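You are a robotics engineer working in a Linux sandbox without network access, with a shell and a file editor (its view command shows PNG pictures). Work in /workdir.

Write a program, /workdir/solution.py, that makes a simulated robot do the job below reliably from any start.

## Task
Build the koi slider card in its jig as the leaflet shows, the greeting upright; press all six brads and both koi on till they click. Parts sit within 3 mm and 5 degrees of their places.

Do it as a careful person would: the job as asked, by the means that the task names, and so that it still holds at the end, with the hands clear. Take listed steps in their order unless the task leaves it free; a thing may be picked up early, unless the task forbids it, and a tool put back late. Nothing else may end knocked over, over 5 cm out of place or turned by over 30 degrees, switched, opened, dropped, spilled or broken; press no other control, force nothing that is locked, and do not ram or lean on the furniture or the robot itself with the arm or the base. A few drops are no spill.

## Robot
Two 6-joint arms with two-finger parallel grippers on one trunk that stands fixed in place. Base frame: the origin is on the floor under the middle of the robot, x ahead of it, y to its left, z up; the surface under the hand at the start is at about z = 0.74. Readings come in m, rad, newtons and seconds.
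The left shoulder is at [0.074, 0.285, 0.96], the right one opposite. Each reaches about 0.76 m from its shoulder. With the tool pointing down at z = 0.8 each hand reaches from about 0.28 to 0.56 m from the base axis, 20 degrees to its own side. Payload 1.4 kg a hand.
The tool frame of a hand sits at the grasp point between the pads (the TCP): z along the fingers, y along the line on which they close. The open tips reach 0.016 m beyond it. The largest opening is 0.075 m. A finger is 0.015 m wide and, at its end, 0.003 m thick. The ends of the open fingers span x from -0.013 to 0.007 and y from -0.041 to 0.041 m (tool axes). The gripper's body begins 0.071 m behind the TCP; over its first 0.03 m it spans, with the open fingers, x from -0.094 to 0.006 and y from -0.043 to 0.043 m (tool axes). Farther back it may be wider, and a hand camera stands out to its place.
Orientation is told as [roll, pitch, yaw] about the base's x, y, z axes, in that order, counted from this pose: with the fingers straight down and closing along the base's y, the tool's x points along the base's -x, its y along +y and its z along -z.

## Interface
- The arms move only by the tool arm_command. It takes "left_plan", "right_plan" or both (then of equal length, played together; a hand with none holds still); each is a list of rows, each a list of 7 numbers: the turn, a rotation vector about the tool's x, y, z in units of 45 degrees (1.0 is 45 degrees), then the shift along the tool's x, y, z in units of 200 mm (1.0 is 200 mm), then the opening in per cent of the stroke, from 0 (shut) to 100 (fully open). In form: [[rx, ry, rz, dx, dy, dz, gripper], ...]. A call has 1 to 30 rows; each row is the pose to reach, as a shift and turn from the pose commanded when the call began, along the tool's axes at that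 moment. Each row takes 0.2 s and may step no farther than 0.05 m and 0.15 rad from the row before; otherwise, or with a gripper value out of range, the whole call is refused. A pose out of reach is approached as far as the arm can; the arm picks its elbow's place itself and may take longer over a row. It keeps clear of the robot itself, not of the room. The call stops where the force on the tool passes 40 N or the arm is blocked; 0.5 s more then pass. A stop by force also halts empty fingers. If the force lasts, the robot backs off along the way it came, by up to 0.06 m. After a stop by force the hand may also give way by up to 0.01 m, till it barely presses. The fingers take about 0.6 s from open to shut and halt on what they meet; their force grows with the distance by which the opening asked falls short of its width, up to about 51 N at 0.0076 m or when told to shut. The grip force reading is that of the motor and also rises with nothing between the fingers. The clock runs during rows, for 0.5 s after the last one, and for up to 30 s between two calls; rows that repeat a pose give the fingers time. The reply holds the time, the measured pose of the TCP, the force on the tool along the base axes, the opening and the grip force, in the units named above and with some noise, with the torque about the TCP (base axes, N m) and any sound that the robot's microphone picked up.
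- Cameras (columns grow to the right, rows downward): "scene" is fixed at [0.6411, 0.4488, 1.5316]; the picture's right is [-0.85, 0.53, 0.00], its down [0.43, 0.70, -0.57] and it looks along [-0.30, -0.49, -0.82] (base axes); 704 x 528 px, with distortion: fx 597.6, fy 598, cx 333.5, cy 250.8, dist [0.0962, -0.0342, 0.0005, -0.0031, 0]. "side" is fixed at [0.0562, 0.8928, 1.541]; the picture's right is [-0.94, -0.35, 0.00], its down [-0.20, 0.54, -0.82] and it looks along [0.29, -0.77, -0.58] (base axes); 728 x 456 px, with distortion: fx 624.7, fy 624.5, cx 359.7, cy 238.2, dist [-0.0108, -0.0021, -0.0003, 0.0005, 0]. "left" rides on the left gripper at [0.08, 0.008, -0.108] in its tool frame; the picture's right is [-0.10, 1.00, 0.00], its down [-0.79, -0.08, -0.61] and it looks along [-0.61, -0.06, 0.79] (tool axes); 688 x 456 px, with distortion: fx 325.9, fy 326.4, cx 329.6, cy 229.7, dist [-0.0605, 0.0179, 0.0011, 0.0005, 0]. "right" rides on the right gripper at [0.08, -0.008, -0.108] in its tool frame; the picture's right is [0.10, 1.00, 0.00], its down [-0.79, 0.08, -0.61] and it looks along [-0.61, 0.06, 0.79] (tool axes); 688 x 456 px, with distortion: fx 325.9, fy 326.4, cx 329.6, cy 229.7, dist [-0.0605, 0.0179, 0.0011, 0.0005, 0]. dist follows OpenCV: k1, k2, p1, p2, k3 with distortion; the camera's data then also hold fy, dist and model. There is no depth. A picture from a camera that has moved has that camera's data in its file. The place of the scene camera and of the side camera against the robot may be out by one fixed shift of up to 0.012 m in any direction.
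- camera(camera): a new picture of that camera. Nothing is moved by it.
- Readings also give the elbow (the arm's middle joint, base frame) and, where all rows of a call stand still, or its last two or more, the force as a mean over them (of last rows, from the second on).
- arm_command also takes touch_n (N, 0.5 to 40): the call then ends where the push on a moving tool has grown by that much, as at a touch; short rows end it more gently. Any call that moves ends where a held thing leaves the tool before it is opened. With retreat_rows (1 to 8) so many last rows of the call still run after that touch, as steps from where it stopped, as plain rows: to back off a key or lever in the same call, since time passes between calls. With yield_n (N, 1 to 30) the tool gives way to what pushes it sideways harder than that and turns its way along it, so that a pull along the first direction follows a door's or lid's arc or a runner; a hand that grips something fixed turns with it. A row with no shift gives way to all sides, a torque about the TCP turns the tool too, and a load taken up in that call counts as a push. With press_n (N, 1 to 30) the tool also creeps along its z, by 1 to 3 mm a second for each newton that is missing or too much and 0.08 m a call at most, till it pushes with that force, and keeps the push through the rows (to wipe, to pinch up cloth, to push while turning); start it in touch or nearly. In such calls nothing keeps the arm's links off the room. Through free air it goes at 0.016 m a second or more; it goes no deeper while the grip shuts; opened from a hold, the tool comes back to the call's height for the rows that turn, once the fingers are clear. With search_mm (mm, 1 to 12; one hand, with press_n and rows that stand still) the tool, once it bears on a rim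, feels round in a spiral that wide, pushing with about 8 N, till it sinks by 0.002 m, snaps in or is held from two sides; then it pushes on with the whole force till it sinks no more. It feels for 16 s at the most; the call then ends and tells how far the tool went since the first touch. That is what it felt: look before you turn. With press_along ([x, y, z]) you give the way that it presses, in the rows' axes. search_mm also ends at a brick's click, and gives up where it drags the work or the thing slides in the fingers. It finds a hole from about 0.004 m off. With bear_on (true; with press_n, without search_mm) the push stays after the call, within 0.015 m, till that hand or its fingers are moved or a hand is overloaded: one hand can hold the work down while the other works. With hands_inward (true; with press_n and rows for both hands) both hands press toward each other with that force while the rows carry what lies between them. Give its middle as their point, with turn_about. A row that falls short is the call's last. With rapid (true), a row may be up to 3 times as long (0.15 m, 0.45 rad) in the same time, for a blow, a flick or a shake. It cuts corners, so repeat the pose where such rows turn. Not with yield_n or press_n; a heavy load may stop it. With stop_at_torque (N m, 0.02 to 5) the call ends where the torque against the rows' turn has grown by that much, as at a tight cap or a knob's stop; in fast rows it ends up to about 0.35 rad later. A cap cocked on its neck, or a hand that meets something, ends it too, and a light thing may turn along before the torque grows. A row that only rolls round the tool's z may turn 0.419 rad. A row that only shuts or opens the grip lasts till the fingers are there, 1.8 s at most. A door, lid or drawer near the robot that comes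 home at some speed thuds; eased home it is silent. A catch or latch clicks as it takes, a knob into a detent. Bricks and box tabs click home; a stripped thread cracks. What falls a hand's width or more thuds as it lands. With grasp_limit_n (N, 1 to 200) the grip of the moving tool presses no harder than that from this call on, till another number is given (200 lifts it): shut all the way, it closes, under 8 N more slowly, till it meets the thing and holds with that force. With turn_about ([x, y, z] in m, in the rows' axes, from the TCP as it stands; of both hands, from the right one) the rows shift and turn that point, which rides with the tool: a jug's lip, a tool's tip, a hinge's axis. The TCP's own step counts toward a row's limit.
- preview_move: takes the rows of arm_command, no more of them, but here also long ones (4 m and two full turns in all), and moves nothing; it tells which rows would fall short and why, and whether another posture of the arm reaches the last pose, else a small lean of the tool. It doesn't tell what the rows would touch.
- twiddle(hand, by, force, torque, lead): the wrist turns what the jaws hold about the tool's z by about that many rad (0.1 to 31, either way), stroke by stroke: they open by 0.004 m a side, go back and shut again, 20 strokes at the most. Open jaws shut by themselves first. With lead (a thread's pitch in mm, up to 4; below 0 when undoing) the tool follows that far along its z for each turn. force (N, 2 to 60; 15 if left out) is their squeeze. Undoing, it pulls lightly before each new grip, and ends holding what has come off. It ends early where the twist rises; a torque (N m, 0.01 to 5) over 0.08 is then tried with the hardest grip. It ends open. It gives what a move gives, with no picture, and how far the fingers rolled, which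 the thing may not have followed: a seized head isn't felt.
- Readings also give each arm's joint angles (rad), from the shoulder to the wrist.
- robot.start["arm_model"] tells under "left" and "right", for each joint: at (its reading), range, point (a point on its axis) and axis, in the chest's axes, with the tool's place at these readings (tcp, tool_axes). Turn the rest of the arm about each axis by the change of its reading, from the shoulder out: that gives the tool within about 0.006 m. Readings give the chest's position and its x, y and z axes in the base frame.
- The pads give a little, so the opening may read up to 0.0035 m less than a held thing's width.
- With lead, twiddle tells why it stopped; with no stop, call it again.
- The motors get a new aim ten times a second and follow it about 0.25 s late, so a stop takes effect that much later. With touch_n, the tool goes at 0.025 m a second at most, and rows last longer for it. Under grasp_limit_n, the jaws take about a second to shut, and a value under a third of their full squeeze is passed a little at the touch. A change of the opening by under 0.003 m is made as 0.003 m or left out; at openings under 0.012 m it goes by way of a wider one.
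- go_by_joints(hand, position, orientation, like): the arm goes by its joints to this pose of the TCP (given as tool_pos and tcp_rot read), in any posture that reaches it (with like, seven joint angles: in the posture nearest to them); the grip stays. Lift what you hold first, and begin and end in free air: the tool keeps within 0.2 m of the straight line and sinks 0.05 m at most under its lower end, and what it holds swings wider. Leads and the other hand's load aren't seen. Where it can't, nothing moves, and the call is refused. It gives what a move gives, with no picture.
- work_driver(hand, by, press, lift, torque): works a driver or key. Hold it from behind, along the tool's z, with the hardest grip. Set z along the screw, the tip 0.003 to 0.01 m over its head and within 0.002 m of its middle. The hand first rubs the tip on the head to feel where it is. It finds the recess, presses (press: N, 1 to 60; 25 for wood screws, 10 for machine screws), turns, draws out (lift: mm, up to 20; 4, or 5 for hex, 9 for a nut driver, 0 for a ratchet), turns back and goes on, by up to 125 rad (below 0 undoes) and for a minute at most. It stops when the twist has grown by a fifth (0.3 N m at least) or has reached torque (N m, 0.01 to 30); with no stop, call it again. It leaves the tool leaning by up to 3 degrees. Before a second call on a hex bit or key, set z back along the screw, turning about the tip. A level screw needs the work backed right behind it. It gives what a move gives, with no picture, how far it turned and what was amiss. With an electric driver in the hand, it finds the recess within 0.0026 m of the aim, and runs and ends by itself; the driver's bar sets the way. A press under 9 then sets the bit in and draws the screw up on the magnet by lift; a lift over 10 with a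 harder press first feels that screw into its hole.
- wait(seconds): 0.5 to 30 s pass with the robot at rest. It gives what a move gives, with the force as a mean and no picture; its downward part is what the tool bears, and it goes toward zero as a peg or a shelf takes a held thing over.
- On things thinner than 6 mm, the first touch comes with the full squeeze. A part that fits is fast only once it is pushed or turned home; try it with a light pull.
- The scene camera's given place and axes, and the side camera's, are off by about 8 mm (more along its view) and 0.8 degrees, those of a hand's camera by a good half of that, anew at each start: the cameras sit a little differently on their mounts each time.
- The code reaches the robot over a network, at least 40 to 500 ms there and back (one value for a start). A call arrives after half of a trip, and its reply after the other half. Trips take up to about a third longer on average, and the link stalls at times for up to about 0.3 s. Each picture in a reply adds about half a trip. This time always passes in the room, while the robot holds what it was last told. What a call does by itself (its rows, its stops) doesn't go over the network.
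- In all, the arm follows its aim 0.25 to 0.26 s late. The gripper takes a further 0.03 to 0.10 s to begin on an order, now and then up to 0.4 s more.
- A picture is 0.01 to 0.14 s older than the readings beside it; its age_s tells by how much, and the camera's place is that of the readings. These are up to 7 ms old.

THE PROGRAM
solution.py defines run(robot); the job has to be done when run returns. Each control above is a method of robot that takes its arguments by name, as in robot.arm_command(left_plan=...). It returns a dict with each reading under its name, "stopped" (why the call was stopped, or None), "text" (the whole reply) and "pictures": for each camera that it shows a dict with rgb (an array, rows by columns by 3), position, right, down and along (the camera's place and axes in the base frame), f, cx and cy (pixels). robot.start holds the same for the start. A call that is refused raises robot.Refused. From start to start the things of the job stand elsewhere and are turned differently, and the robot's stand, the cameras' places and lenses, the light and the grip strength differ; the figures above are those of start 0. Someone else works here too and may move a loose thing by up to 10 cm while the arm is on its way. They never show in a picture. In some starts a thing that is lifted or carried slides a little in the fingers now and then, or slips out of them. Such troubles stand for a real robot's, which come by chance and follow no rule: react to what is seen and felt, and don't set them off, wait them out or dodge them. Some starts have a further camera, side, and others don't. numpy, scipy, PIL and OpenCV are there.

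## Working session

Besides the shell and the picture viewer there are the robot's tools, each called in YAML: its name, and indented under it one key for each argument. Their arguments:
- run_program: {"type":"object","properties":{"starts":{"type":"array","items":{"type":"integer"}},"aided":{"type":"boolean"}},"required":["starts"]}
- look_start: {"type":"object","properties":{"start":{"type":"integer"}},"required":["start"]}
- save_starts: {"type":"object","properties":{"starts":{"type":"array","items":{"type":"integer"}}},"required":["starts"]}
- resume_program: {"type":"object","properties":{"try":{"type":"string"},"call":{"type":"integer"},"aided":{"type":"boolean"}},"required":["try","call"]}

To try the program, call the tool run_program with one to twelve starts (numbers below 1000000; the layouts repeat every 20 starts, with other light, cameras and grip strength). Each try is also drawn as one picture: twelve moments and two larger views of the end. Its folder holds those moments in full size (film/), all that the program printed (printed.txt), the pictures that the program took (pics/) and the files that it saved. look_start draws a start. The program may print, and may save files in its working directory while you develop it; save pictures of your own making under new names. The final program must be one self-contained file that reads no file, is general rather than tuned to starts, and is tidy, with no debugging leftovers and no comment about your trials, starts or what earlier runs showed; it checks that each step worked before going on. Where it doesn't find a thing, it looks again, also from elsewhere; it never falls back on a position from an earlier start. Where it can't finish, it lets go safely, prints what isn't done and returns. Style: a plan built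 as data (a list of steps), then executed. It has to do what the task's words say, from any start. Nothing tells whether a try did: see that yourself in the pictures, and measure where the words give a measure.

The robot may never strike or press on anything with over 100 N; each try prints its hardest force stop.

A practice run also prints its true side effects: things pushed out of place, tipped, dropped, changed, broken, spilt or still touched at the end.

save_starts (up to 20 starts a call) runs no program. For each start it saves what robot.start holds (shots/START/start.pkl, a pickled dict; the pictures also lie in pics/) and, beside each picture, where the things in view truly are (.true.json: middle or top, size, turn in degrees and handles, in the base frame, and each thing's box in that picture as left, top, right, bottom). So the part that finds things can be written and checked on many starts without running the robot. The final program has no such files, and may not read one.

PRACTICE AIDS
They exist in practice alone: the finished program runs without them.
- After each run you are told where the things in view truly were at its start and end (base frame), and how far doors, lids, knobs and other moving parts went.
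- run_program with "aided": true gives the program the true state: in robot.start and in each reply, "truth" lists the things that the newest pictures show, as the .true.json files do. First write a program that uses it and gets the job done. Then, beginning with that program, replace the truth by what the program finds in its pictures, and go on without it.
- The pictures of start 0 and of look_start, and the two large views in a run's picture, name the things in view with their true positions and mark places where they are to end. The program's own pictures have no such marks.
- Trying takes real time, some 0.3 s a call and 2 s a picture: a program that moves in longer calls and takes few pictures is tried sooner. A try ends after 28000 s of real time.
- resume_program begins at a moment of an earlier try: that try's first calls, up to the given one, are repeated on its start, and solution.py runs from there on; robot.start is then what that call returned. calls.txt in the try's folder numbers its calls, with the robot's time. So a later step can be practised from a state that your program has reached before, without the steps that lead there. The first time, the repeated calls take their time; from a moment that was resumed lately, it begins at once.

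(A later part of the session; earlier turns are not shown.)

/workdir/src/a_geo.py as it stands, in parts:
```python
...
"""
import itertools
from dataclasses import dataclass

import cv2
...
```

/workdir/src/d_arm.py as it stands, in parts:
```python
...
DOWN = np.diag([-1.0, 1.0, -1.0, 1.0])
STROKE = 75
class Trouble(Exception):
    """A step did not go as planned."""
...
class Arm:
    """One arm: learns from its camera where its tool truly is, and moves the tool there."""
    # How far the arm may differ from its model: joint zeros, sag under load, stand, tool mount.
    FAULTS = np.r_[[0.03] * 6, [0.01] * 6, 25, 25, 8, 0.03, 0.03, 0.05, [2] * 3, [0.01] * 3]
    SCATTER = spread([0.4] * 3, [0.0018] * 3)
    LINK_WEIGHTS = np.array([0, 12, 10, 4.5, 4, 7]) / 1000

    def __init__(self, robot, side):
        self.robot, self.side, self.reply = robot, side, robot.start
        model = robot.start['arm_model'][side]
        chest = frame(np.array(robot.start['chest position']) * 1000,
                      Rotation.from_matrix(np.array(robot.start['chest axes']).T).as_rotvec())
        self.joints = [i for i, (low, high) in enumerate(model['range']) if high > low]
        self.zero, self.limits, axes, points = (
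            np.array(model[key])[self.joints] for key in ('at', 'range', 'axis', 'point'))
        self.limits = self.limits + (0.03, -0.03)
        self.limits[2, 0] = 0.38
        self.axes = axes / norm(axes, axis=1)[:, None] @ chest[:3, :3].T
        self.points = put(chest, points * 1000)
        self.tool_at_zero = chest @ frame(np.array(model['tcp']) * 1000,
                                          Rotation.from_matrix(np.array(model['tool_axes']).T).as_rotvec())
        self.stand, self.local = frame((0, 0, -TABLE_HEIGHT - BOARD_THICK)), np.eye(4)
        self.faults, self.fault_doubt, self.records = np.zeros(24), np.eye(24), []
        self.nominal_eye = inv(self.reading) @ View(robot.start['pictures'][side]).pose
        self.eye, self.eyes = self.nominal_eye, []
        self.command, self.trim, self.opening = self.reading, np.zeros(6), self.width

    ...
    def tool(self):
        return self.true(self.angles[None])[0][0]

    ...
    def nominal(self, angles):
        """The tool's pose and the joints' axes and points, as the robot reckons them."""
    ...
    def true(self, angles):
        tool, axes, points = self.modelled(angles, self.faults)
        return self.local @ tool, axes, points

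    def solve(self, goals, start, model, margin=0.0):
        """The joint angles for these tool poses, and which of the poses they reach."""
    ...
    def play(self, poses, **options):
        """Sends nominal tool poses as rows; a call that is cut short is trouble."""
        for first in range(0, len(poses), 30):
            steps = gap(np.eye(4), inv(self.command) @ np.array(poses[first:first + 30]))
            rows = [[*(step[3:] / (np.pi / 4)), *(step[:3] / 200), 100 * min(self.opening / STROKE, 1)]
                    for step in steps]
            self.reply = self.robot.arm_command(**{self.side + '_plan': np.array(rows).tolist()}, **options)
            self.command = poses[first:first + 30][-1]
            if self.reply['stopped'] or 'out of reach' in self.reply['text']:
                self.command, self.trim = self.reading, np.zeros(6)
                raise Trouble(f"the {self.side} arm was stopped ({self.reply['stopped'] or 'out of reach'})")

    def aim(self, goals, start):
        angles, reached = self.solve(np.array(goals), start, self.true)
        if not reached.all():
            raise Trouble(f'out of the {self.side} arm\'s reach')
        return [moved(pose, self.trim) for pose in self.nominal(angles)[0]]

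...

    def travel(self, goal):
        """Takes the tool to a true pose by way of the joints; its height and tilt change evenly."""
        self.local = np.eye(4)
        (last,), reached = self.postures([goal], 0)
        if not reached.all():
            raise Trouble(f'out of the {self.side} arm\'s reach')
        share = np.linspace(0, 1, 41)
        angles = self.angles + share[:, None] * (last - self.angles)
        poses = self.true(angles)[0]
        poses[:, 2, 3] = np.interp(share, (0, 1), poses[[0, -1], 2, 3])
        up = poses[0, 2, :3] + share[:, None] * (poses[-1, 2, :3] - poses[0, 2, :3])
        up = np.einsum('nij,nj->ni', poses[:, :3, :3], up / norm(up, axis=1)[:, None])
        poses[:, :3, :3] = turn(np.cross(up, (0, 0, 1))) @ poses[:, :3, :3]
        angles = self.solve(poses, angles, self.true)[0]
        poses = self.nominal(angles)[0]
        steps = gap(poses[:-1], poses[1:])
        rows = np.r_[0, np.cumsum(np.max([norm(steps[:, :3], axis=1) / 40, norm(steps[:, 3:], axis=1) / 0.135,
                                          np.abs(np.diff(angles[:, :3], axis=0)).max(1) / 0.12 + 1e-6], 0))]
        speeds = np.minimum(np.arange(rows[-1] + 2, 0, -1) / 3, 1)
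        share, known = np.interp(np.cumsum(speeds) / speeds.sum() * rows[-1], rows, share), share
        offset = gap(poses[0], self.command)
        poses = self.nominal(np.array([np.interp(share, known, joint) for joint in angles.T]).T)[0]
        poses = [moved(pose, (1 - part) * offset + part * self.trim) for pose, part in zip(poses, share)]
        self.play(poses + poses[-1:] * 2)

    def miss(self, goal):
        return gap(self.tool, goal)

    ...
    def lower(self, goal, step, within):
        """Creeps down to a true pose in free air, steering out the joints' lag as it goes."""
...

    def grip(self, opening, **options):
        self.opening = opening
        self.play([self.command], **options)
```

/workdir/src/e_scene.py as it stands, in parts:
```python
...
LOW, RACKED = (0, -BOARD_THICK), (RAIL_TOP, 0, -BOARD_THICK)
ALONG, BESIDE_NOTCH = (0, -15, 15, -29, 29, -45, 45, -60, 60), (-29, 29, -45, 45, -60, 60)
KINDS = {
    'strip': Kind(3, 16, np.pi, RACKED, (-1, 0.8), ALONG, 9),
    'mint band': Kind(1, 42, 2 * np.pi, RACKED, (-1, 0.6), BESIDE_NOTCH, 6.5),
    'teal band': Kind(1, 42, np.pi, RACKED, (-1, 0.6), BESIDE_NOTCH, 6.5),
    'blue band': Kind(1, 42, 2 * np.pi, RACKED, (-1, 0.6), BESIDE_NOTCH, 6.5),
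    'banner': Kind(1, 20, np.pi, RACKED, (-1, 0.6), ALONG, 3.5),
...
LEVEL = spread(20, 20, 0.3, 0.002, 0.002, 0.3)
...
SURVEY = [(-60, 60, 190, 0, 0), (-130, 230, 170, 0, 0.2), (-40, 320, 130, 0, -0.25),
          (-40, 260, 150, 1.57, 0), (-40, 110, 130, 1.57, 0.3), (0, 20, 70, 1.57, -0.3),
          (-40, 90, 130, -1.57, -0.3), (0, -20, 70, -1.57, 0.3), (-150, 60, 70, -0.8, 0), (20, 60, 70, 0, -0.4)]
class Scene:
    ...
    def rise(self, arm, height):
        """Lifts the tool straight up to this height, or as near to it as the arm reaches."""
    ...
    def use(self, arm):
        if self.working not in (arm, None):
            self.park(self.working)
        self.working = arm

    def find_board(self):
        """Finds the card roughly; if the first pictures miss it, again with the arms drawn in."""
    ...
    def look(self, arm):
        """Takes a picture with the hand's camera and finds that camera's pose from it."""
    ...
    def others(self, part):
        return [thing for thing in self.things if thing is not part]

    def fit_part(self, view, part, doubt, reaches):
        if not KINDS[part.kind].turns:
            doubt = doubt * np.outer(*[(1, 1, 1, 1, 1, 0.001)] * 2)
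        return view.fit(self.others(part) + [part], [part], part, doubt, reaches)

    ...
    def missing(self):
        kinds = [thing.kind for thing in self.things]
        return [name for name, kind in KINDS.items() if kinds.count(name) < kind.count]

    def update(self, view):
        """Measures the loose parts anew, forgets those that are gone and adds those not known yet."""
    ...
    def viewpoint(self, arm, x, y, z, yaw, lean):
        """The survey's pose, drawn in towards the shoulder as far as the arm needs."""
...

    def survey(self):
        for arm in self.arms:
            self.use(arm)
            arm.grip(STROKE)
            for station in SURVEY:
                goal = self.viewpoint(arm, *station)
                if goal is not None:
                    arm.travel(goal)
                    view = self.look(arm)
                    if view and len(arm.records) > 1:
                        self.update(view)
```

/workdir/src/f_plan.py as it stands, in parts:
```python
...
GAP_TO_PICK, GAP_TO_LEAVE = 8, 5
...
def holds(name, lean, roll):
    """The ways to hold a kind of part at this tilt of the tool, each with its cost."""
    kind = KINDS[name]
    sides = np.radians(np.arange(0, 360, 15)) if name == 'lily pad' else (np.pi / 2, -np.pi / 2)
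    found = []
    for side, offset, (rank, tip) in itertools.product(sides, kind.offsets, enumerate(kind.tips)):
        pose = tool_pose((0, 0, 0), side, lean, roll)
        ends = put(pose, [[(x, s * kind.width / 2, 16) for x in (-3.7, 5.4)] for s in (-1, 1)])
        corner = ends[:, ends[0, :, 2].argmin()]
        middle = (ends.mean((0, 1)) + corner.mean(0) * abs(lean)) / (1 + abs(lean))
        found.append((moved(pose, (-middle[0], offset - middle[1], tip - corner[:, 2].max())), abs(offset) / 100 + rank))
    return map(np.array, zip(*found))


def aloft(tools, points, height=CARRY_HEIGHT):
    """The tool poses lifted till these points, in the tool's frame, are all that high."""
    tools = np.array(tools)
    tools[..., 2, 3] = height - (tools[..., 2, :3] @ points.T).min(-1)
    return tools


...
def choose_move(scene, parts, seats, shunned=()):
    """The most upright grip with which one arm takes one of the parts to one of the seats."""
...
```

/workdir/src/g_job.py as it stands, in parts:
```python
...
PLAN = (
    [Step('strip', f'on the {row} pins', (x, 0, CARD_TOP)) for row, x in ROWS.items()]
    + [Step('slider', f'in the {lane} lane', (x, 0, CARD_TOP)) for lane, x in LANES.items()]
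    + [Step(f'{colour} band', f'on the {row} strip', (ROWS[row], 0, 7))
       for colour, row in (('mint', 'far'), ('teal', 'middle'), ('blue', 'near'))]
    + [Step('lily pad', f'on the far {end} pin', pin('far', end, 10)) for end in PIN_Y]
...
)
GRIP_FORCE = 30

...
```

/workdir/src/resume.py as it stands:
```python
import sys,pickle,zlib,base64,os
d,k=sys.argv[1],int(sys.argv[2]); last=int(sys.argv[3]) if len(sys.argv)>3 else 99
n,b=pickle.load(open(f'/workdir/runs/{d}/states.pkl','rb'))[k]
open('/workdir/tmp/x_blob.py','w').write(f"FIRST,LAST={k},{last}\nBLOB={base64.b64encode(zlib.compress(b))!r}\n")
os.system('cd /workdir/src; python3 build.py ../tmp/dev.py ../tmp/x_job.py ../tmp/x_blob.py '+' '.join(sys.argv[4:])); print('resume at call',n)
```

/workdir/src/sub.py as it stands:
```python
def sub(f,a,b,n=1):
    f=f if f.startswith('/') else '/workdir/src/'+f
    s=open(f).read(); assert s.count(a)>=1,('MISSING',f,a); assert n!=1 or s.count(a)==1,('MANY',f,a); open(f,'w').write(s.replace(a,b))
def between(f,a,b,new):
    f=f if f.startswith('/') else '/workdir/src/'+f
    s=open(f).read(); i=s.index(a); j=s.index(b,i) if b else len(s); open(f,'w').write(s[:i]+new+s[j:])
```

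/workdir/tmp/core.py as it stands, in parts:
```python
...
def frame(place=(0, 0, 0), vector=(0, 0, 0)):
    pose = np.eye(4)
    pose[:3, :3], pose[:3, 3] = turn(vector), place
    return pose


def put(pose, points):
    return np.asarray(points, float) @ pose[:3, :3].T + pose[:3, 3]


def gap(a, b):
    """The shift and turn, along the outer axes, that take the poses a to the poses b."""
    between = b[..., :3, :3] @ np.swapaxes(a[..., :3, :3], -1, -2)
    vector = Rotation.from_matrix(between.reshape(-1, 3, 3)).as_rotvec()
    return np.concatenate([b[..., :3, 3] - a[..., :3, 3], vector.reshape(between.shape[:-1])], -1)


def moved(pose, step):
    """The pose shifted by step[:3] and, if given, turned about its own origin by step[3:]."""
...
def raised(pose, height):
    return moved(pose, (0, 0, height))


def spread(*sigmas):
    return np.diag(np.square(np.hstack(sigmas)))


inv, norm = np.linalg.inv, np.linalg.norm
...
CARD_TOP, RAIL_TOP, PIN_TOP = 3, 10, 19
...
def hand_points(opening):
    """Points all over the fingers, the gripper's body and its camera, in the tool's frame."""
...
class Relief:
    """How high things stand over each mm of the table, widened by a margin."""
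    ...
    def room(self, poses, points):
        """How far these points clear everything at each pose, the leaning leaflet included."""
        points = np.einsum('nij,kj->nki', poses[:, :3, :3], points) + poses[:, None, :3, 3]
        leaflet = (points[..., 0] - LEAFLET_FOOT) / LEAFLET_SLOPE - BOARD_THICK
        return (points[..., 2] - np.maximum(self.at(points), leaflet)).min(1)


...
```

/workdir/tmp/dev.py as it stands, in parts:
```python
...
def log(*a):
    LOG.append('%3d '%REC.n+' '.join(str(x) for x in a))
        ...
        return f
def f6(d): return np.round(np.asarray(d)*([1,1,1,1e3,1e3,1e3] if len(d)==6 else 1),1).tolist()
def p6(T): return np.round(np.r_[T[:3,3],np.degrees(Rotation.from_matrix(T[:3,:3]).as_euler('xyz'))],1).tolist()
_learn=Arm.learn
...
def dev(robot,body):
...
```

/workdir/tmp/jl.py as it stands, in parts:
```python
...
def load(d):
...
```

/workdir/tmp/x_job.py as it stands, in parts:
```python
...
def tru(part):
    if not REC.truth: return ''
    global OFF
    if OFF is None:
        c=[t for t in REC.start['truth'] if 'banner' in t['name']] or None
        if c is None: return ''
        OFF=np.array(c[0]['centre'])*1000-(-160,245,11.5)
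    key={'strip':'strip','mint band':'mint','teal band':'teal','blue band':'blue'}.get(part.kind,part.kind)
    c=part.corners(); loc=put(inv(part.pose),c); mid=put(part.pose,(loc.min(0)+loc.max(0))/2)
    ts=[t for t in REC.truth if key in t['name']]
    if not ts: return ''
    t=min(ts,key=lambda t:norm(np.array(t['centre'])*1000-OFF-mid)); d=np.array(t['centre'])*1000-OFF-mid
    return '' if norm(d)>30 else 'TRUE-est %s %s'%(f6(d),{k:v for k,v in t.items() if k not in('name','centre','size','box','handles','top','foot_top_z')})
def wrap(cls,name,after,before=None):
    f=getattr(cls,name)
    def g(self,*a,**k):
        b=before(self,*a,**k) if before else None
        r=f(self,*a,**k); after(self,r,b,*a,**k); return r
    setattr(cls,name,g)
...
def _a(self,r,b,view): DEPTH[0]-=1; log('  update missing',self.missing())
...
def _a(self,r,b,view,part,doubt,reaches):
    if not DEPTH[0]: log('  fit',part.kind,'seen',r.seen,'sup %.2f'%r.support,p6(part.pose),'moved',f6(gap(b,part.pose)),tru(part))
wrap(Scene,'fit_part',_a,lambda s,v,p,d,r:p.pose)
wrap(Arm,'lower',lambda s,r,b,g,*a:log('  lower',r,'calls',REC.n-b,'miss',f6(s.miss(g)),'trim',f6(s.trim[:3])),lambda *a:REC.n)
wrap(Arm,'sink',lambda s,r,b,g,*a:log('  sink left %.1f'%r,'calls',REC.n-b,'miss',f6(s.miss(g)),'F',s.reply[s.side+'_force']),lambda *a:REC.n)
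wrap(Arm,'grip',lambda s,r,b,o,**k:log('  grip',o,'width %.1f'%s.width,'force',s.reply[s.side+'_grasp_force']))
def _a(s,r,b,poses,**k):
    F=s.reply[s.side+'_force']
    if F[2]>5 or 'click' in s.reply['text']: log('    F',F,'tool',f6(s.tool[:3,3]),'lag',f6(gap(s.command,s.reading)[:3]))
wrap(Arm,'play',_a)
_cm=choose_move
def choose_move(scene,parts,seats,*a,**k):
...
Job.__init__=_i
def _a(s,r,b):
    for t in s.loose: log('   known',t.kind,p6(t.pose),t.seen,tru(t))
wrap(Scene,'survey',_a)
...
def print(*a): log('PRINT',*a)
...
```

```bash
cd /workdir/src; cat > /tmp/e2.py <<'E'
from sub import *
f='d_arm.py'
sub(f,"    LINK_WEIGHTS = np.array([0, 12, 10, 4.5, 4, 7]) / 1000\n","    LINK_WEIGHTS = np.array([0, 12, 10, 4.5, 4, 7]) / 1000\n    STIFFNESS = np.array([80, 80, 80, 10, 10, 10]) * 1000\n")
sub(f,"self.command, self.trim, self.opening = self.reading, np.zeros(6), self.width","self.command, self.opening = self.reading, self.width")
sub(f,"self.command, self.trim = self.reading, np.zeros(6)","self.command = self.reading")
between(f,'    def aim(self','    def travel(','''    def glide(self, end, pace, still=1):
        """Shifts the command straight to a nominal pose, by pace mm a row."""
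        step = gap(self.command, end)
        count = int(max(norm(step[:3]) / pace, norm(step[3:]) / 0.12)) + 1
        self.play([moved(self.command, step * (i + 1) / count) for i in range(count)] + [end] * still)

    def aim(self, goal):
        """The nominal pose at which the tool is truly at the goal."""
        angles, reached = self.solve(goal[None], self.angles, self.true)
        if not reached.all():
            raise Trouble(f"out of the {self.side} arm's reach")
        return self.nominal(angles)[0][0]

    def move(self, goal, pace=15):
        self.glide(self.aim(goal), pace)

''')
sub(f,"moved(pose, (1 - part) * offset + part * self.trim)","moved(pose, (1 - part) * offset)")
sub(f,"""raise Trouble(f'out of the {self.side} arm\\'s reach')""",'''raise Trouble(f"out of the {self.side} arm's reach")''')
between(f,'    def miss(self','    def grip(','''    def lower(self, goal, step, guided=0.0):
        """Creeps down to a true pose and gives the height that is left where it bears on something.

        It never turns back, so the joints' friction stays the same. It steers out the lag
        except over the last guided mm, where pins lead the way.
        """
        while True:
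            miss, lag = gap(self.tool, goal), gap(self.command, self.reading)[2]
            height = -miss[2]
            if height < 0.7 or lag > 13 or lag > 6 and self.push > 4.5:
                return height
            miss *= (0.7, 0.7, 0, 0.5, 0.5, 0.7) if height > guided else np.zeros(6)
            miss[2] = -np.clip(height, 1.2, step)
            self.glide(moved(self.command, gap(self.reading, self.aim(moved(self.tool, miss)))), 4.5, still=2)

    def press(self, point, force):
        """Bears straight down at a point: each joint aims as far ahead as its share of the force asks."""
        angles = self.angles
        _, axes, points = self.true(angles[None])
        torques = -force * np.cross(axes[0], point - points[0])[:, 2]
        self.glide(self.nominal((angles + torques / self.STIFFNESS)[None])[0][0], 8)

''')
f='f_plan.py'
sub(f,"""        found.append((moved(pose, (-middle[0], offset - middle[1], tip - corner[:, 2].max())), abs(offset) / 100 + rank))
""","""        pose = moved(pose, (-middle[0], offset - middle[1], tip - corner[:, 2].max()))
        end = put(inv(pose), (0, 87 * np.sign(pose[1, 0]), 3))
        end_unseen = len(kind.offsets) > 1 and 80 - end[0] < 0.1 * (108 + end[2])
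        found.append((pose, abs(offset) / 100 + rank + end_unseen))
""")
sub('e_scene.py',"ALONG, BESIDE_NOTCH = (0, -15, 15, -29, 29, -45, 45, -60, 60),","ALONG, BESIDE_NOTCH = (0, -22, 22, -32, 32, -45, 45, -60, 60),")
between('e_scene.py','    def survey(self',None,'''    def survey(self, sought=None):
        """Looks the whole board over, or only till no part of the sought kind is missing."""
        for arm in sorted(self.arms, key=lambda arm: arm is not self.working):
            self.use(arm)
            self.rise(arm, 70)
            arm.opening = STROKE
            for station in SURVEY:
                goal = self.viewpoint(arm, *station)
                if goal is not None:
                    arm.travel(goal)
                    view = self.look(arm)
                    if view and len(arm.records) > 1:
                        self.update(view)
                        if sought and sought not in self.missing():
                            return
''')
between('g_job.py','GRIP_FORCE',None,'''GRIP_FORCE, PRESS_FORCES = 30, (10, 14, 18, 22, 26, 30, 34, 37)
# Shifts along the board with which a part is tried on its pins.
FEELERS = ((0, 0), (0, 0), (0, 1.3), (0, -1.3), (1.3, 0), (-1.3, 0), (0, 2.6), (0, -2.6))
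STEADY, SLID = spread(1, 0.5, 0.4, 0.006, 0.006, 0.01), spread(6, 0.5, 4, 0.01, 0.12, 0.015)


class Job(Scene):

    def clear_height(self, tool):
        points = hand_points(STROKE)
        if self.held:
            corners = put(self.in_hand @ inv(self.held.pose), self.held.corners())
            points = np.vstack([hand_points(KINDS[self.held.kind].width), corners])
        return aloft(tool, points)

    def lift(self, arm):
        self.rise(arm, self.clear_height(arm.tool)[2, 3])

    def watch(self, arm):
        view = self.look(arm)
        if view is None:
            raise Trouble('the board is not in sight')
        return view

    def confirm(self, arm, part, doubt, reaches):
        """Measures the part that is to be gripped anew; it must still be where it was."""
        view, before = self.watch(arm), part.pose
        fit = self.fit_part(view, part, doubt, reaches)
        if fit.seen < 10 or fit.support < 0.5 or norm(gap(before, part.pose) * (1, 1, 1, 0, 0, 60)) > 4:
            self.loose.remove(part)
            self.update(view)
            raise Trouble(f'the {part.kind} is not where it was')

    def pick(self, move):
        arm, part, kind = move.arm, move.part, KINDS[move.part.kind]
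        part.pose = part.pose @ frame(vector=(0, 0, move.spin))
        self.use(arm)
        self.lift(arm)
        arm.opening = STROKE
        arm.travel(self.clear_height(part.pose @ move.hold))
        self.confirm(arm, part, LEVEL, (12, 6, 3, 3))
        arm.opening = kind.width + GAP_TO_PICK + 12
        arm.lower(raised(part.pose @ move.hold, 16), 8)
        self.confirm(arm, part, LEVEL, (6, 3, 3))
        arm.opening = kind.width + GAP_TO_PICK
        if arm.lower(part.pose @ move.hold, 4) > 2:
            raise Trouble(f'something is in the way beside the {part.kind}')
        arm.grip(0, grasp_limit_n=GRIP_FORCE)
        if abs(arm.width + 1 - kind.width) > 3:
            raise Trouble(f'the grip on the {part.kind} failed')
        self.fit_part(self.watch(arm), part, spread(2, 2, 0.3, 0.002, 0.002, 0.03), (6, 3, 3))
        self.held, self.in_hand = part, inv(arm.tool) @ part.pose
        arm.move(raised(arm.tool, 12), pace=4)
        self.lift(arm)

    def check_held(self, arm):
        """Finds how the part lies in the fingers: it may have slid along them or swung between them."""
        part = self.held
        if arm.width + 4 < KINDS[part.kind].width:
            raise Trouble(f'the {part.kind} slipped out')
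        view, axes = self.watch(arm), np.kron(np.eye(2), arm.tool[:3, :3])
        start = part.pose
        fit = self.fit_part(view, part, axes @ STEADY @ axes.T, (5, 3, 3))
        if fit.support < 0.9:
            part.pose = start
            slid = self.fit_part(view, part, axes @ SLID @ axes.T, (20, 12, 6, 3, 3))
            fit = slid if slid.support * slid.seen > 1.2 * fit.support * fit.seen + 3 else fit
        part.pose = fit.pose
        self.in_hand = inv(arm.tool) @ part.pose

    def insert(self, move, step):
        """Brings the held part over its seat and down onto its pins or post."""
        arm, part, kind = move.arm, move.part, KINDS[move.part.kind]
        entry = {'slider': 7, 'koi': 16}.get(part.kind, PIN_TOP) - move.seat[2, 3]
        around, leaving = Relief(self.others(part), 1), hand_points(kind.width + GAP_TO_LEAVE)
        for feeler in FEELERS:
            seat = moved(move.seat, (*feeler, 0))
            self.check_held(arm)
            arm.lower(raised(seat, entry + 10) @ inv(self.in_hand), 5)
            self.check_held(arm)
            goal = seat @ inv(self.in_hand)
            drop = 0 if step.click else max(0.5, 0.5 - around.room(goal[None], leaving)[0])
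            left = drop + arm.lower(raised(goal, drop), 2.2, guided=entry - drop)
            if left < entry - (1.7 if step.click else 2.5):
                return
            arm.move(raised(goal, entry + 18), pace=4)
        raise Trouble(f'the {part.kind} does not go on')

    def press_home(self, arm):
        arm.grip(0, grasp_limit_n=200)
        try:
            for force in PRESS_FORCES:
                arm.press(put(arm.tool, self.in_hand[:3, 3]), force)
                if 'click' in arm.reply['text']:
                    return
            raise Trouble(f'the {self.held.kind} does not click')
        finally:
            arm.press(arm.tool[:3, 3], 0)

    def place(self, move, step):
        arm, part, kind = move.arm, move.part, KINDS[move.part.kind]
        arm.travel(self.clear_height(move.seat @ inv(self.in_hand)))
        self.insert(move, step)
        if step.click:
            self.press_home(arm)
        arm.grip(kind.width + GAP_TO_LEAVE)
        self.held, part.pose = None, move.seat
        self.lift(arm)
        arm.grip(STROKE)
        fit = self.fit_part(self.watch(arm), part, spread(1.5, 1.5, 0.3, 0.003, 0.003, 0.03), (6, 3, 3))
        if part.kind != 'slider':
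            part.pose = move.seat
        self.loose.remove(part)
        self.built.append(part)

    def seat_for(self, step):
        if step.kind == 'koi':
            slider = min((part for part in self.built if part.kind == 'slider'),
                         key=lambda part: abs(part.pose[0, 3] - step.seat[0]))
            return frame((*slider.pose[:2, 3], step.seat[2]))
        return frame(step.seat)

    def do(self, step):
        for _ in range(4):
            if step.kind in self.missing():
                self.survey(step.kind)
            parts = [part for part in self.loose if part.kind == step.kind]
            move = parts and choose_move(self, parts, [self.seat_for(step)])
            if not move:
                return False
            try:
                self.pick(move)
                self.place(move, step)
                return True
            except Trouble as trouble:
                print(trouble)
                if self.held:
                    return False
        return False


def run(robot):
    job = Job(robot)
    job.find_board()
    job.survey()
    for step in PLAN:
        if not job.do(step):
            print('not done:', step)
            break
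''')
f='/workdir/tmp/x_job.py'
between(f,"wrap(Arm,'lower'","wrap(Arm,'grip'","""wrap(Arm,'lower',lambda s,r,b,g,*a,**k:log('  lower left %.1f'%r,'calls',REC.n-b,'miss',f6(gap(s.tool,g)),'lag %.1f'%gap(s.command,s.reading)[2],'Fz',s.push),lambda *a,**k:REC.n)
wrap(Arm,'press',lambda s,r,b,p,f:log('  press',f,'F',s.reply[s.side+'_force'],'tool',p6(s.tool@DOWN),'w %.1f'%s.width))
""")
between(f,"def _a(s,r,b,poses,**k)","_cm=choose_move","")
sub(f,"def _a(s,r,b):\n    for t in s.loose:","def _a(s,r,b,*a):\n    for t in s.loose if not a else []:")
sub(f,"{k:v for k,v in t.items() if k not in('name','centre','size','box','handles','top','foot_top_z')}","'y%.0f t%.0f'%(t.get('yaw',0),t.get('tilt',0))")
sub('/workdir/tmp/dev.py',"def f6(d): return np.round(np.asarray(d)*([1,1,1,1e3,1e3,1e3] if len(d)==6 else 1),1).tolist()","def fs(v): return '['+' '.join('%g'%(x+0) for x in np.round(v,1))+']'\ndef f6(d): return fs(np.asarray(d)*([1,1,1,1e3,1e3,1e3] if len(d)==6 else 1))")
sub('/workdir/tmp/dev.py',"return np.round(np.r_[T[:3,3],np.degrees(Rotation.from_matrix(T[:3,:3]).as_euler('xyz'))],1).tolist()","return fs(np.r_[T[:3,3],np.degrees(Rotation.from_matrix(T[:3,:3]).as_euler('xyz'))])")
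E
PYTHONPATH=. python3 /tmp/e2.py; python3 build.py; cd ../tmp; python3 plantest.py '[0,2]'; cd ../src; python3 build.py ../tmp/dev.py ../tmp/x_job.py
```

```text
0 19s striR y19 l-10 r0 e78/54 | striR y-21 l-0 r0 e97/53 | striR y-21 l-0 r0 e55/73 | slidR y-1 l-0 r0 e75/55 | slidR y1 l-0 r0 e58/56 | mintL y37 l40 r-0 e94/54 | tealL y33 l20 r0 e116/48 | blueL y30 l10 r0 e59/53 | lilyR y-3 l30 r0 e154/66 | lilyR y-1 l-0 r0 e129/56 | bannL y23 l10 r0 e131/50 | bradL y-4 l20 r0 e75/52 | bradR y-1 l-0 r0 e99/55 | bradL y6 l30 r-0 e43/90 | koiR y-5 l10 r0 e115/48 | koiR y-3 l-0 r0 e117/57
2 14s striR y-21 l-0 r0 e113/77 | striR y-21 l-0 r0 e126/90 | striR y-21 l-0 r0 e98/101 | slidR y1 l-0 r0 e117/70 | slidR y1 l-0 r0 e89/85 | mintL y30 l10 r0 e121/59 | tealL y28 l-0 r0 e135/59 | blueL y28 l-0 r0 e95/73 | lilyR y-1 l-0 r0 e151/58 | lilyR y0 l-0 r0 e148/78 | bannL y21 l-0 r0 e148/70 | bradL y1 l-0 r0 e68/54 | bradR y1 l-0 r0 e159/78 | bradR y1 l-0 r0 e133/54 | koiR y-3 l-0 r0 e138/79 | koiR y-3 l-0 r0 e142/91
```

run_program:
  starts: [0,2]
  aided: true

```text
start 0: the program ran to its end; ended at 742 s after 519 calls; force stops 0; side effects: sc brad2 is still touched; picture: runs/020_start0/film.png
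truly, at the start (base frame, m): black spacer strip middle [0.559, -0.3, 0.761], turned -90.0 degrees; black spacer strip middle [0.511, -0.3, 0.761], turned -90.0 degrees; black spacer strip middle [0.463, -0.3, 0.761], turned -90.0 degrees; mint green inked band middle [0.472, 0.19, 0.76], turned -90.0 degrees; teal inked band middle [0.397, 0.19, 0.76], turned -90.0 degrees; blue inked band middle [0.547, 0.19, 0.76], turned -90.0 degrees; greeting banner middle [0.327, 0.19, 0.76], turned -90.0 degrees; lily pad middle [0.327, -0.245, 0.76], turned -90.0 degrees; white slider middle [0.383, -0.036, 0.755], turned -130.0 degrees; lily pad middle [0.327, -0.345, 0.76], turned -90.0 degrees; white slider middle [0.382, 0.015, 0.755], turned 57.0 degrees; orange koi middle [0.397, -0.242, 0.761], turned -90.0 degrees; orange koi middle [0.397, -0.342, 0.761], turned -90.0 degrees; gold brad middle [0.39, -0.174, 0.754], turned -125.0 degrees; gold brad middle [0.598, 0.039, 0.745], turned -145.0 degrees; gold brad middle [0.313, -0.137, 0.754], turned -117.0 degrees
truly, at the end (base frame, m): black spacer strip middle [0.442, -0.054, 0.754], turned -90.0 degrees; black spacer strip middle [0.531, -0.054, 0.754], turned -90.0 degrees; black spacer strip middle [0.487, -0.055, 0.754], turned -90.0 degrees; mint green inked band middle [0.531, -0.054, 0.757], turned -90.0 degrees; teal inked band middle [0.486, -0.055, 0.757], turned -90.0 degrees; blue inked band middle [0.442, -0.054, 0.757], turned -90.0 degrees; greeting banner middle [0.442, -0.055, 0.76], turned -90.0 degrees; lily pad middle [0.531, 0.019, 0.76], turned -89.0 degrees; white slider middle [0.509, -0.057, 0.758], turned -39.0 degrees; lily pad middle [0.531, -0.128, 0.76], turned -90.0 degrees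; white slider middle [0.464, -0.056, 0.758], turned -32.0 degrees; orange koi middle [0.397, -0.242, 0.761], turned -90.0 degrees; orange koi middle [0.397, -0.342, 0.761], turned -90.0 degrees; gold brad middle [0.39, -0.174, 0.754], turned -125.0 degrees; gold brad middle [0.598, 0.039, 0.745], turned -145.0 degrees; gold brad middle [0.531, 0.019, 0.768], turned -87.0 degrees

start 2: the program ran to its end; ended at 747 s after 495 calls; force stops 0; side effects: sc brad2 is still touched; picture: runs/020_start2/film.png
truly, at the start (base frame, m): black spacer strip middle [0.459, -0.3, 0.761], turned -90.0 degrees; black spacer strip middle [0.411, -0.3, 0.761], turned -90.0 degrees; black spacer strip middle [0.363, -0.3, 0.761], turned -90.0 degrees; mint green inked band middle [0.372, 0.19, 0.76], turned -90.0 degrees; teal inked band middle [0.297, 0.19, 0.76], turned -90.0 degrees; blue inked band middle [0.447, 0.19, 0.76], turned -90.0 degrees; greeting banner middle [0.227, 0.19, 0.76], turned -90.0 degrees; lily pad middle [0.227, -0.245, 0.76], turned -90.0 degrees; white slider middle [0.27, 0.017, 0.755], turned 124.0 degrees; lily pad middle [0.227, -0.345, 0.76], turned -90.0 degrees; white slider middle [0.27, -0.095, 0.755], turned -90.0 degrees; orange koi middle [0.297, -0.242, 0.761], turned -90.0 degrees; orange koi middle [0.297, -0.342, 0.761], turned -90.0 degrees; gold brad middle [0.169, -0.03, 0.745], turned -104.0 degrees; gold brad middle [0.182, -0.296, 0.754], turned -109.0 degrees; gold brad middle [0.221, -0.101, 0.754], turned 60.0 degrees
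truly, at the end (base frame, m): black spacer strip middle [0.342, -0.054, 0.754], turned -90.0 degrees; black spacer strip middle [0.431, -0.055, 0.754], turned -90.0 degrees; black spacer strip middle [0.386, -0.054, 0.754], turned -90.0 degrees; mint green inked band middle [0.43, -0.055, 0.758], turned -90.0 degrees; teal inked band middle [0.387, -0.055, 0.758], turned -90.0 degrees; blue inked band middle [0.342, -0.054, 0.758], turned -90.0 degrees; greeting banner middle [0.343, -0.055, 0.761], turned -90.0 degrees; lily pad middle [0.431, 0.019, 0.761], turned -88.0 degrees; white slider middle [0.364, -0.054, 0.759], turned 94.0 degrees; lily pad middle [0.43, -0.129, 0.76], turned -90.0 degrees; white slider middle [0.409, -0.054, 0.759], turned -105.0 degrees; orange koi middle [0.297, -0.243, 0.761], turned -90.0 degrees; orange koi middle [0.297, -0.343, 0.761], turned -90.0 degrees; gold brad middle [0.169, -0.03, 0.745], turned -104.0 degrees; gold brad middle [0.182, -0.296, 0.754], turned -109.0 degrees; gold brad middle [0.431, 0.019, 0.769], turned 29.0 degrees
```

```bash
cd /workdir; for s in 0 2; do sed -n '/step 11/,$p' runs/020_start$s/log.txt | grep -v " cam " | tail -22 | cut -c1-200; done; grep -c "left 1[0-9]" runs/020_start*/log.txt; grep PRINT runs/020_start*/log.txt
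```

```text
486   lower left 0.4 calls 4 miss [0.8 -0.5 -0.4 -5.3 -1.9 1.3] lag 2.8 Fz 0.5
487   grip 0 width 13.0 force 30.1
488   fit brad seen 27 sup 0.70 [-174.4 -83.6 0.1 0 0 30] moved [-0.3 -1.1 0.1 0 0 0] TRUE-est [-0.6 0.6 0.9] y-116 t0
492   fit brad seen 27 sup 0.89 [43.6 71.7 47.6 -0.5 0.1 59.7] moved [-0.1 -0.1 0.1 -0.2 -0.4 0] TRUE-est [-1.5 0.3 0.4] y-87 t1
492   fit brad seen 23 sup 1.00 [41.4 72.8 49.6 -2.3 0.1 59.7] moved [-2.3 1.1 2.1 -16.2 -28.2 0] TRUE-est [0.8 -1 -1.6] y-87 t1
496   lower left -2.3 calls 4 miss [-0.2 -0.4 2.3 -1.5 -0.1 0.2] lag 0.3 Fz 0.2
497   fit brad seen 26 sup 0.62 [44.2 74.1 26.6 -0.1 -0.1 60] moved [0.1 -0.1 0.1 -0.2 -0.1 0] TRUE-est [-1.2 0.9 0.4] y-87 t0
497   fit brad seen 20 sup 0.55 [42.9 75 27.9 -2.3 -0.1 60] moved [-1.2 0.8 1.4 -19.8 -33.2 0] TRUE-est [0.3 -0.1 -0.9] y-87 t0
511   lower left 0.7 calls 14 miss [-1.3 0.7 -0.7 1.6 5.3 0.2] lag 11.9 Fz 2.8
512   grip 0 width 12.7 force 50.5
513   press 10 F [3.3, -1.4, 11.4] tool [40.1 74.5 29.5 -0.1 -20.3 -30.3] w 12.7
514    >> heard: snap
514   press 14 F [0.0, 0.3, 14.1] tool [39.5 75.4 27.1 -0.1 -20.1 -30.2] w 12.7
515   press 18 F [2.6, -1.9, 17.5] tool [38 74.7 25.6 -0.1 -20.1 -30.4] w 12.7
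516   press 22 F [0.3, -0.2, 21.8] tool [36.1 75.4 23.5 -0.1 -19.8 -30.4] w 12.7
517   press 26 F [-0.4, 1.9, 24.9] tool [34.1 75.4 21.2 -0.2 -19.6 -30.4] w 12.7
518    >> stops so far: 1 | stopped in row 4 (left hand): the arm was blocked; the commanded pose is now the measured one
519    >> stops so far: 1
519   press 0 F [-2.1, 2.2, 2.9] tool [39.3 73.8 30.3 -0.1 -21.5 -30.4] w 12.7
519 PRINT the left arm was stopped (stopped in row 4 (left hand): the arm was blocked; the commanded pose is now the measured one)
519 PRINT not done: Step(kind='brad', where='on the far left pin', seat=(44, 74, 13), click=True)
519 cpu 70 real 540
463   grip 0 width 13.0 force 28.4
464   fit brad seen 19 sup 0.89 [-166 -46.6 0 0 0 -150] moved [0.1 0.1 0 0 0 0] TRUE-est [0 0.6 1] y60 t0
468   fit brad seen 19 sup 0.68 [43.3 74.4 45.6 -0.1 -0.1 179.9] moved [0.1 -0.1 0.1 0 0.1 0] TRUE-est [-0.3 0.7 0.4] y30 t0
468   fit brad seen 19 sup 0.89 [43.5 76.6 49.3 -0.1 -0.1 179.9] moved [0.3 2.2 3.8 -1.2 0.5 0] TRUE-est [-0.5 -1.6 -3.3] y30 t0
472   lower left -0.4 calls 4 miss [0.1 0.4 0.4 -1.2 0.8 1.6] lag 2.8 Fz -0.1
473   fit brad seen 16 sup 0.88 [44 73.7 28.7 -0.1 0 179.9] moved [-0.1 -0.5 0.1 0.1 -0.1 0] TRUE-est [0 1.3 0.3] y30 t0
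473   fit brad seen 16 sup 0.75 [44.2 75.4 31 -0.2 0 179.9] moved [0.1 1.2 2.5 2.1 0.1 0] TRUE-est [-0.2 -0.4 -2] y30 t0
486   lower left 1.3 calls 13 miss [0.1 0.5 -1.3 4.9 2.5 2] lag 13.1 Fz 4.0
487   grip 0 width 12.7 force 58.2
488   press 10 F [1.0, -1.2, 9.9] tool [43.5 73.4 29.7 -0.1 -0.1 -90.5] w 12.7
489   press 14 F [-1.1, 0.5, 13.3] tool [43.3 73.2 29.1 -0.4 0 -90.6] w 12.7
490    >> heard: snap
490   press 18 F [1.3, 0.1, 18.7] tool [42.8 73.7 27.6 -0.7 0.2 -90.6] w 12.7
491   press 22 F [-0.2, 1.0, 22.5] tool [42.3 73.5 27.1 -0.7 0.2 -90.6] w 12.7
492   press 26 F [-0.2, -0.8, 25.1] tool [41.5 74.5 26 -0.9 0.4 -90.7] w 12.7
493   press 30 F [-0.4, 0.1, 29.3] tool [40.3 75.5 23.8 -1.3 0.5 -90.8] w 12.7
494    >> stops so far: 1 | stopped in row 3 (left hand): the arm was blocked; the commanded pose is now the measured one
495    >> stops so far: 1
495   press 0 F [0.7, 0.4, 1.3] tool [43.8 73.8 30.1 -0.2 0.7 -90.9] w 12.7
495 PRINT the left arm was stopped (stopped in row 3 (left hand): the arm was blocked; the commanded pose is now the measured one)
495 PRINT not done: Step(kind='brad', where='on the far left pin', seat=(44, 74, 13), click=True)
495 cpu 68 real 528
runs/020_start0/log.txt:0
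runs/020_start2/log.txt:0
runs/020_start0/log.txt:519 PRINT the left arm was stopped (stopped in row 4 (left hand): the arm was blocked; the commanded pose is now the measured one)
runs/020_start0/log.txt:519 PRINT not done: Step(kind='brad', where='on the far left pin', seat=(44, 74, 13), click=True)
runs/020_start2/log.txt:495 PRINT the left arm was stopped (stopped in row 3 (left hand): the arm was blocked; the commanded pose is now the measured one)
runs/020_start2/log.txt:495 PRINT not done: Step(kind='brad', where='on the far left pin', seat=(44, 74, 13), click=True)
```

```bash
cd /workdir/src; python3 - <<'E'
import pickle
s,c=pickle.load(open('../runs/020_start0/rec.pkl','rb'))
r=c[513][2]; print({k:v for k,v in r.items() if not k.startswith(('left','right','chest','truth','text'))})
from sub import *
sub('g_job.py',"if 'click' in arm.reply['text']:","if re.search('heard:.*(snap|click)', arm.reply['text']):")
sub('g_job.py',"(10, 14, 18, 22, 26, 30, 34, 37)","(10, 14, 17, 20, 23, 26, 29, 32)")
sub('a_geo.py',"import itertools\n","import itertools\nimport re\n")
E
python3 resume.py 020_start2 11
```

```text
{'stopped': None, 'time': 735.0, 'heard': 'snap', 'pictures': {}}
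resume at call 450
```

```bash
cd /workdir/src; python3 - <<'E'
from sub import *
sub('g_job.py',"if re.search('heard:.*(snap|click)', arm.reply['text']):","if any(sound in str(arm.reply.get('heard')) for sound in ('snap', 'click')):")
sub('a_geo.py',"import itertools\nimport re\n","import itertools\n")
E
python3 resume.py 020_start2 11
```

```text
resume at call 450
```

resume_program:
  try: "020_start2"
  call: 450
  aided: true

```text
start 2: the program ran to its end; ended at 871 s after 140 calls; force stops 0; side effects: sc brad2 is still touched; picture: runs/021_start2/film.png
truly, at the start (base frame, m): black spacer strip middle [0.459, -0.3, 0.761], turned -90.0 degrees; black spacer strip middle [0.411, -0.3, 0.761], turned -90.0 degrees; black spacer strip middle [0.363, -0.3, 0.761], turned -90.0 degrees; mint green inked band middle [0.372, 0.19, 0.76], turned -90.0 degrees; teal inked band middle [0.297, 0.19, 0.76], turned -90.0 degrees; blue inked band middle [0.447, 0.19, 0.76], turned -90.0 degrees; greeting banner middle [0.227, 0.19, 0.76], turned -90.0 degrees; lily pad middle [0.227, -0.245, 0.76], turned -90.0 degrees; white slider middle [0.27, 0.017, 0.755], turned 124.0 degrees; lily pad middle [0.227, -0.345, 0.76], turned -90.0 degrees; white slider middle [0.27, -0.095, 0.755], turned -90.0 degrees; orange koi middle [0.297, -0.242, 0.761], turned -90.0 degrees; orange koi middle [0.297, -0.342, 0.761], turned -90.0 degrees; gold brad middle [0.169, -0.03, 0.745], turned -104.0 degrees; gold brad middle [0.182, -0.296, 0.754], turned -109.0 degrees; gold brad middle [0.221, -0.101, 0.754], turned 60.0 degrees
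truly, at the end (base frame, m): black spacer strip middle [0.343, -0.054, 0.754], turned -90.0 degrees; black spacer strip middle [0.432, -0.056, 0.754], turned -90.0 degrees; black spacer strip middle [0.387, -0.055, 0.754], turned -90.0 degrees; mint green inked band middle [0.431, -0.056, 0.757], turned -90.0 degrees; teal inked band middle [0.387, -0.056, 0.757], turned -90.0 degrees; blue inked band middle [0.343, -0.055, 0.757], turned -90.0 degrees; greeting banner middle [0.343, -0.056, 0.76], turned -90.0 degrees; lily pad middle [0.432, 0.018, 0.76], turned -89.0 degrees; white slider middle [0.365, -0.055, 0.758], turned 94.0 degrees; lily pad middle [0.431, -0.129, 0.76], turned -90.0 degrees; white slider middle [0.41, -0.055, 0.758], turned -105.0 degrees; orange koi middle [0.297, -0.243, 0.761], turned -90.0 degrees; orange koi middle [0.297, -0.343, 0.761], turned -90.0 degrees; gold brad middle [0.169, -0.03, 0.745], turned -104.0 degrees; gold brad middle [0.182, -0.296, 0.754], turned -109.0 degrees; gold brad middle [0.429, 0.014, 0.782], turned 29.0 degrees
```

```bash
cd /workdir; cat runs/021_start2/log.txt | grep -v " cam " | cut -c1-170 | head -60
```

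```text
  0 ##### step 11 brad on the far left pin
  0 === brad left at [-166.2 -45.7 0 0 0 0] spin -150 hold [0 0.8 17.5 0 0 90] seat [44 74 13 0 0 -180] 1.9s
  2   fit brad seen 59 sup 1.00 [-165.9 -47.2 0 0 0 -150] moved [0.3 -1.5 0 0 0 0] TRUE-est [-0.1 1.2 0] y60 t0
  7   lower left -0.2 calls 5 miss [-0.3 -0.5 0.2 -1.3 -0.8 -1.6] lag 1.9 Fz 0.3
  8   fit brad seen 59 sup 0.95 [-166.2 -46.6 0 0 0 -150] moved [-0.3 0.6 0 0 0 0] TRUE-est [0.2 0.6 0] y60 t0
 12   lower left -0.6 calls 4 miss [1 -1 0.6 -3.2 -0.9 1.3] lag 0.7 Fz 0.1
 13   grip 0 width 13.0 force 28.8
 14   fit brad seen 19 sup 0.95 [-166.1 -46.9 0 0 0 -150] moved [0.1 -0.3 0 0 0 0] TRUE-est [0.1 -0.1 1] y60 t0
 18   fit brad seen 19 sup 0.63 [43.3 74.3 47.3 0 0 180] moved [0 -0.1 0.1 0 0 0] TRUE-est [-0.3 -0.3 -0.3] y30 t0
 18   fit brad seen 19 sup 0.95 [43.5 76.5 50.8 0 0 180] moved [0.1 2 3.5 0.6 0.3 0] TRUE-est [-0.5 -2.5 -3.8] y30 t0
 23   lower left -0.5 calls 5 miss [0 -0.3 0.5 2.3 3.2 0.3] lag 2.9 Fz -0.2
 24   fit brad seen 15 sup 0.87 [44.9 74.9 28.4 0.1 0.2 -180] moved [0.1 0 0 0 0.1 0] TRUE-est [-0.9 -1.9 -3.4] y30 t1
 24   fit brad seen 15 sup 0.87 [44.9 75.2 28.8 0 0.2 -180] moved [0.1 0.3 0.5 2.2 0.1 0] TRUE-est [-0.9 -2.2 -3.8] y30 t1
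 34   lower left 4.9 calls 10 miss [0.1 -0.1 -4.9 -0.3 6.4 -2.9] lag 14.5 Fz 5.6
 36   fit brad seen 15 sup 0.87 [43.8 76.3 32.7 -0.5 0 -179.8] moved [0 0 0 0 0 0] TRUE-est [-0.8 -2.3 -3.7] y30 t0
 36   fit brad seen 15 sup 0.80 [43.8 77.1 33.6 -0.8 0 -179.8] moved [0 0.7 0.9 3.9 0.1 0] TRUE-est [-0.8 -3 -4.6] y30 t0
 39   lower left -0.3 calls 3 miss [0.3 0.7 0.3 2.3 -2.2 1.3] lag 0.9 Fz 0.2
 40   fit brad seen 16 sup 1.00 [44 73.6 29 0.2 -0.1 180] moved [0 0.1 0 0 0 0] TRUE-est [-1 -2.6 -3] y30 t1
 49   lower left 9.3 calls 9 miss [-0.2 0.7 -9.3 1.3 6.5 -0.6] lag 13.8 Fz 4.0
 51   fit brad seen 15 sup 0.93 [43.4 75.2 32.5 -0.4 -0.1 -179.9] moved [0.2 0 0 0 0.1 0] TRUE-est [-0.4 -3.2 -3.5] y30 t0
 54   lower left -0.8 calls 3 miss [-0.6 0.1 0.8 0.1 -1.5 0.7] lag 1.2 Fz 0.0
 55   fit brad seen 15 sup 0.73 [43.8 74.6 28.5 0.1 -0.1 179.9] moved [-0.1 0.1 0 0 0 0] TRUE-est [-0.8 -2.7 -3.5] y29 t0
 55   fit brad seen 15 sup 0.93 [43.9 76.7 31 -0.3 -0.2 179.9] moved [0 2.1 2.5 7.4 0.1 0] TRUE-est [-0.9 -4.6 -6] y29 t0
 65   lower left 5.1 calls 10 miss [-0.4 -0.9 -5.1 -1.6 -1.5 4.4] lag 12.7 Fz 4.9
 67   fit brad seen 15 sup 0.73 [43.8 76.8 31.7 -0.4 -0.2 180] moved [-0.1 0 0 0 0 0] TRUE-est [-0.8 -2.8 -3.7] y29 t0
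 67   fit brad seen 15 sup 0.93 [43.9 79 34.6 -0.5 -0.2 180] moved [0.1 2.2 2.9 1.4 0.1 0] TRUE-est [-1 -5 -6.6] y29 t0
 70   lower left 0.2 calls 3 miss [-0.9 0.5 -0.2 1.4 6.1 -1.6] lag 1.8 Fz 0.3
 71   fit brad seen 16 sup 0.69 [45.6 73.4 29.3 0 0.3 -179.8] moved [0 0.2 0 0 0 0] TRUE-est [-0.6 -2.4 -3.3] y30 t1
 71   fit brad seen 16 sup 0.88 [45.7 75.1 31.5 -0.3 0.3 -179.8] moved [0.1 1.9 2.3 5.7 0.3 0] TRUE-est [-0.7 -4 -5.5] y30 t1
 80   lower left 9.3 calls 9 miss [-0.1 0.2 -9.3 -0.1 4.1 -0.6] lag 14.6 Fz 4.9
 82   fit brad seen 19 sup 0.89 [43.1 73.4 33.5 -0.4 -0.2 179.9] moved [0.2 0 0.1 0 0.1 0] TRUE-est [-1.1 -3.3 -3.5] y29 t0
 82   fit brad seen 19 sup 0.84 [43 74.1 34.6 -0.3 -0.2 179.9] moved [0.1 0.8 1.2 -2.1 0.2 0] TRUE-est [-1 -4.1 -4.6] y29 t0
 85   lower left -2.5 calls 3 miss [0.3 -0.4 2.5 2.3 -1.4 0.5] lag 0.4 Fz 1.0
 86   fit brad seen 15 sup 0.67 [44.2 73.8 26.7 0.2 -0.1 179.9] moved [-0.1 0 0.1 0 0 0] TRUE-est [-1.2 -2.9 -3.7] y29 t1
 86   fit brad seen 16 sup 0.81 [44.3 75.4 28.7 -0.5 -0.1 179.9] moved [0 1.5 2 11.3 0 0] TRUE-est [-1.3 -4.3 -5.7] y29 t1
 94   lower left 9.7 calls 8 miss [-0.2 0 -9.7 5.5 7.4 -3] lag 13.7 Fz 4.3
 96   fit brad seen 17 sup 0.76 [44.6 75 33.4 -0.5 -0.3 -179.8] moved [0 0 0 0 0 0] TRUE-est [-0.7 -2.9 -3.4] y29 t0
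 96   fit brad seen 16 sup 1.00 [44.6 77.2 36.3 -0.7 -0.3 -179.8] moved [0 2.3 2.9 4 0 0] TRUE-est [-0.7 -5.2 -6.3] y29 t0
 99   lower left -0.6 calls 3 miss [-0.2 0.2 0.6 1 -2.4 2.7] lag -0.2 Fz -0.1
100   fit brad seen 15 sup 0.67 [43.6 74.4 28.5 0 -0.1 180] moved [0 0 0 0 0 0] TRUE-est [-0.6 -2.4 -3.5] y29 t0
100   fit brad seen 15 sup 0.87 [43.6 76.5 31.1 -0.1 -0.1 180] moved [0 2.1 2.6 2.4 0.1 0] TRUE-est [-0.6 -4.5 -6.1] y29 t0
109   lower left 9.4 calls 9 miss [-0.7 -0.3 -9.4 -2.4 5.1 -0.7] lag 13.2 Fz 4.3
111   fit brad seen 16 sup 0.75 [41.7 75.5 32.2 -0.7 -0.4 180] moved [0 0 0 0 0 0] TRUE-est [-0.8 -3.5 -4.2] y29 t0
111   fit brad seen 16 sup 0.81 [41.7 76.8 33.8 -1 -0.4 180] moved [0 1.2 1.6 4.4 0 0] TRUE-est [-0.8 -4.7 -5.8] y29 t0
114   lower left -0.9 calls 3 miss [0.1 0.6 0.9 -2.4 5.3 -0.1] lag 0.0 Fz 0.2
115   fit brad seen 15 sup 0.87 [43.5 75.8 28.5 -0.1 0.3 179.9] moved [0 0.1 0 0 0 0] TRUE-est [-0.5 -3.8 -3.5] y29 t1
115   fit brad seen 15 sup 0.87 [43.5 76 28.8 -0.3 0.3 179.9] moved [0 0.3 0.4 3.2 0.1 0] TRUE-est [-0.5 -4 -3.8] y29 t1
125   lower left 5.8 calls 10 miss [-0.5 0.4 -5.8 -0.5 6 0.8] lag 12.3 Fz 5.1
127   fit brad seen 16 sup 0.69 [42.6 79.1 32.1 -0.7 -0.4 180] moved [0 0.1 0 0 0 0] TRUE-est [-0.6 -3 -4.1] y29 t0
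127   fit brad seen 16 sup 0.88 [42.6 80.5 34 -0.9 -0.4 180] moved [0 1.5 2 4.6 0 0] TRUE-est [-0.6 -4.4 -6] y29 t0
130   lower left 0.7 calls 3 miss [-1.6 0.1 -0.7 4.5 1.5 0.6] lag 2.8 Fz -0.3
131   fit brad seen 18 sup 0.89 [46.4 72.2 29.7 0.2 0.1 180] moved [0.1 0.2 0.1 0 0.1 0] TRUE-est [-0.4 -3.2 -3.7] y29 t1
131   fit brad seen 17 sup 0.94 [46.4 74.4 32.7 0.3 0.1 180] moved [0.1 2.4 3 -1.9 0.2 0] TRUE-est [-0.4 -5.5 -6.7] y29 t1
139   lower left 9.8 calls 8 miss [-0.3 0 -9.8 0.3 2.9 -1.1] lag 13.5 Fz 3.9
140 PRINT the brad does not go on
140 PRINT not done Step(kind='brad', where='on the far left pin', seat=(44, 74, 13), click=True)
140 cpu 7 real 365
```

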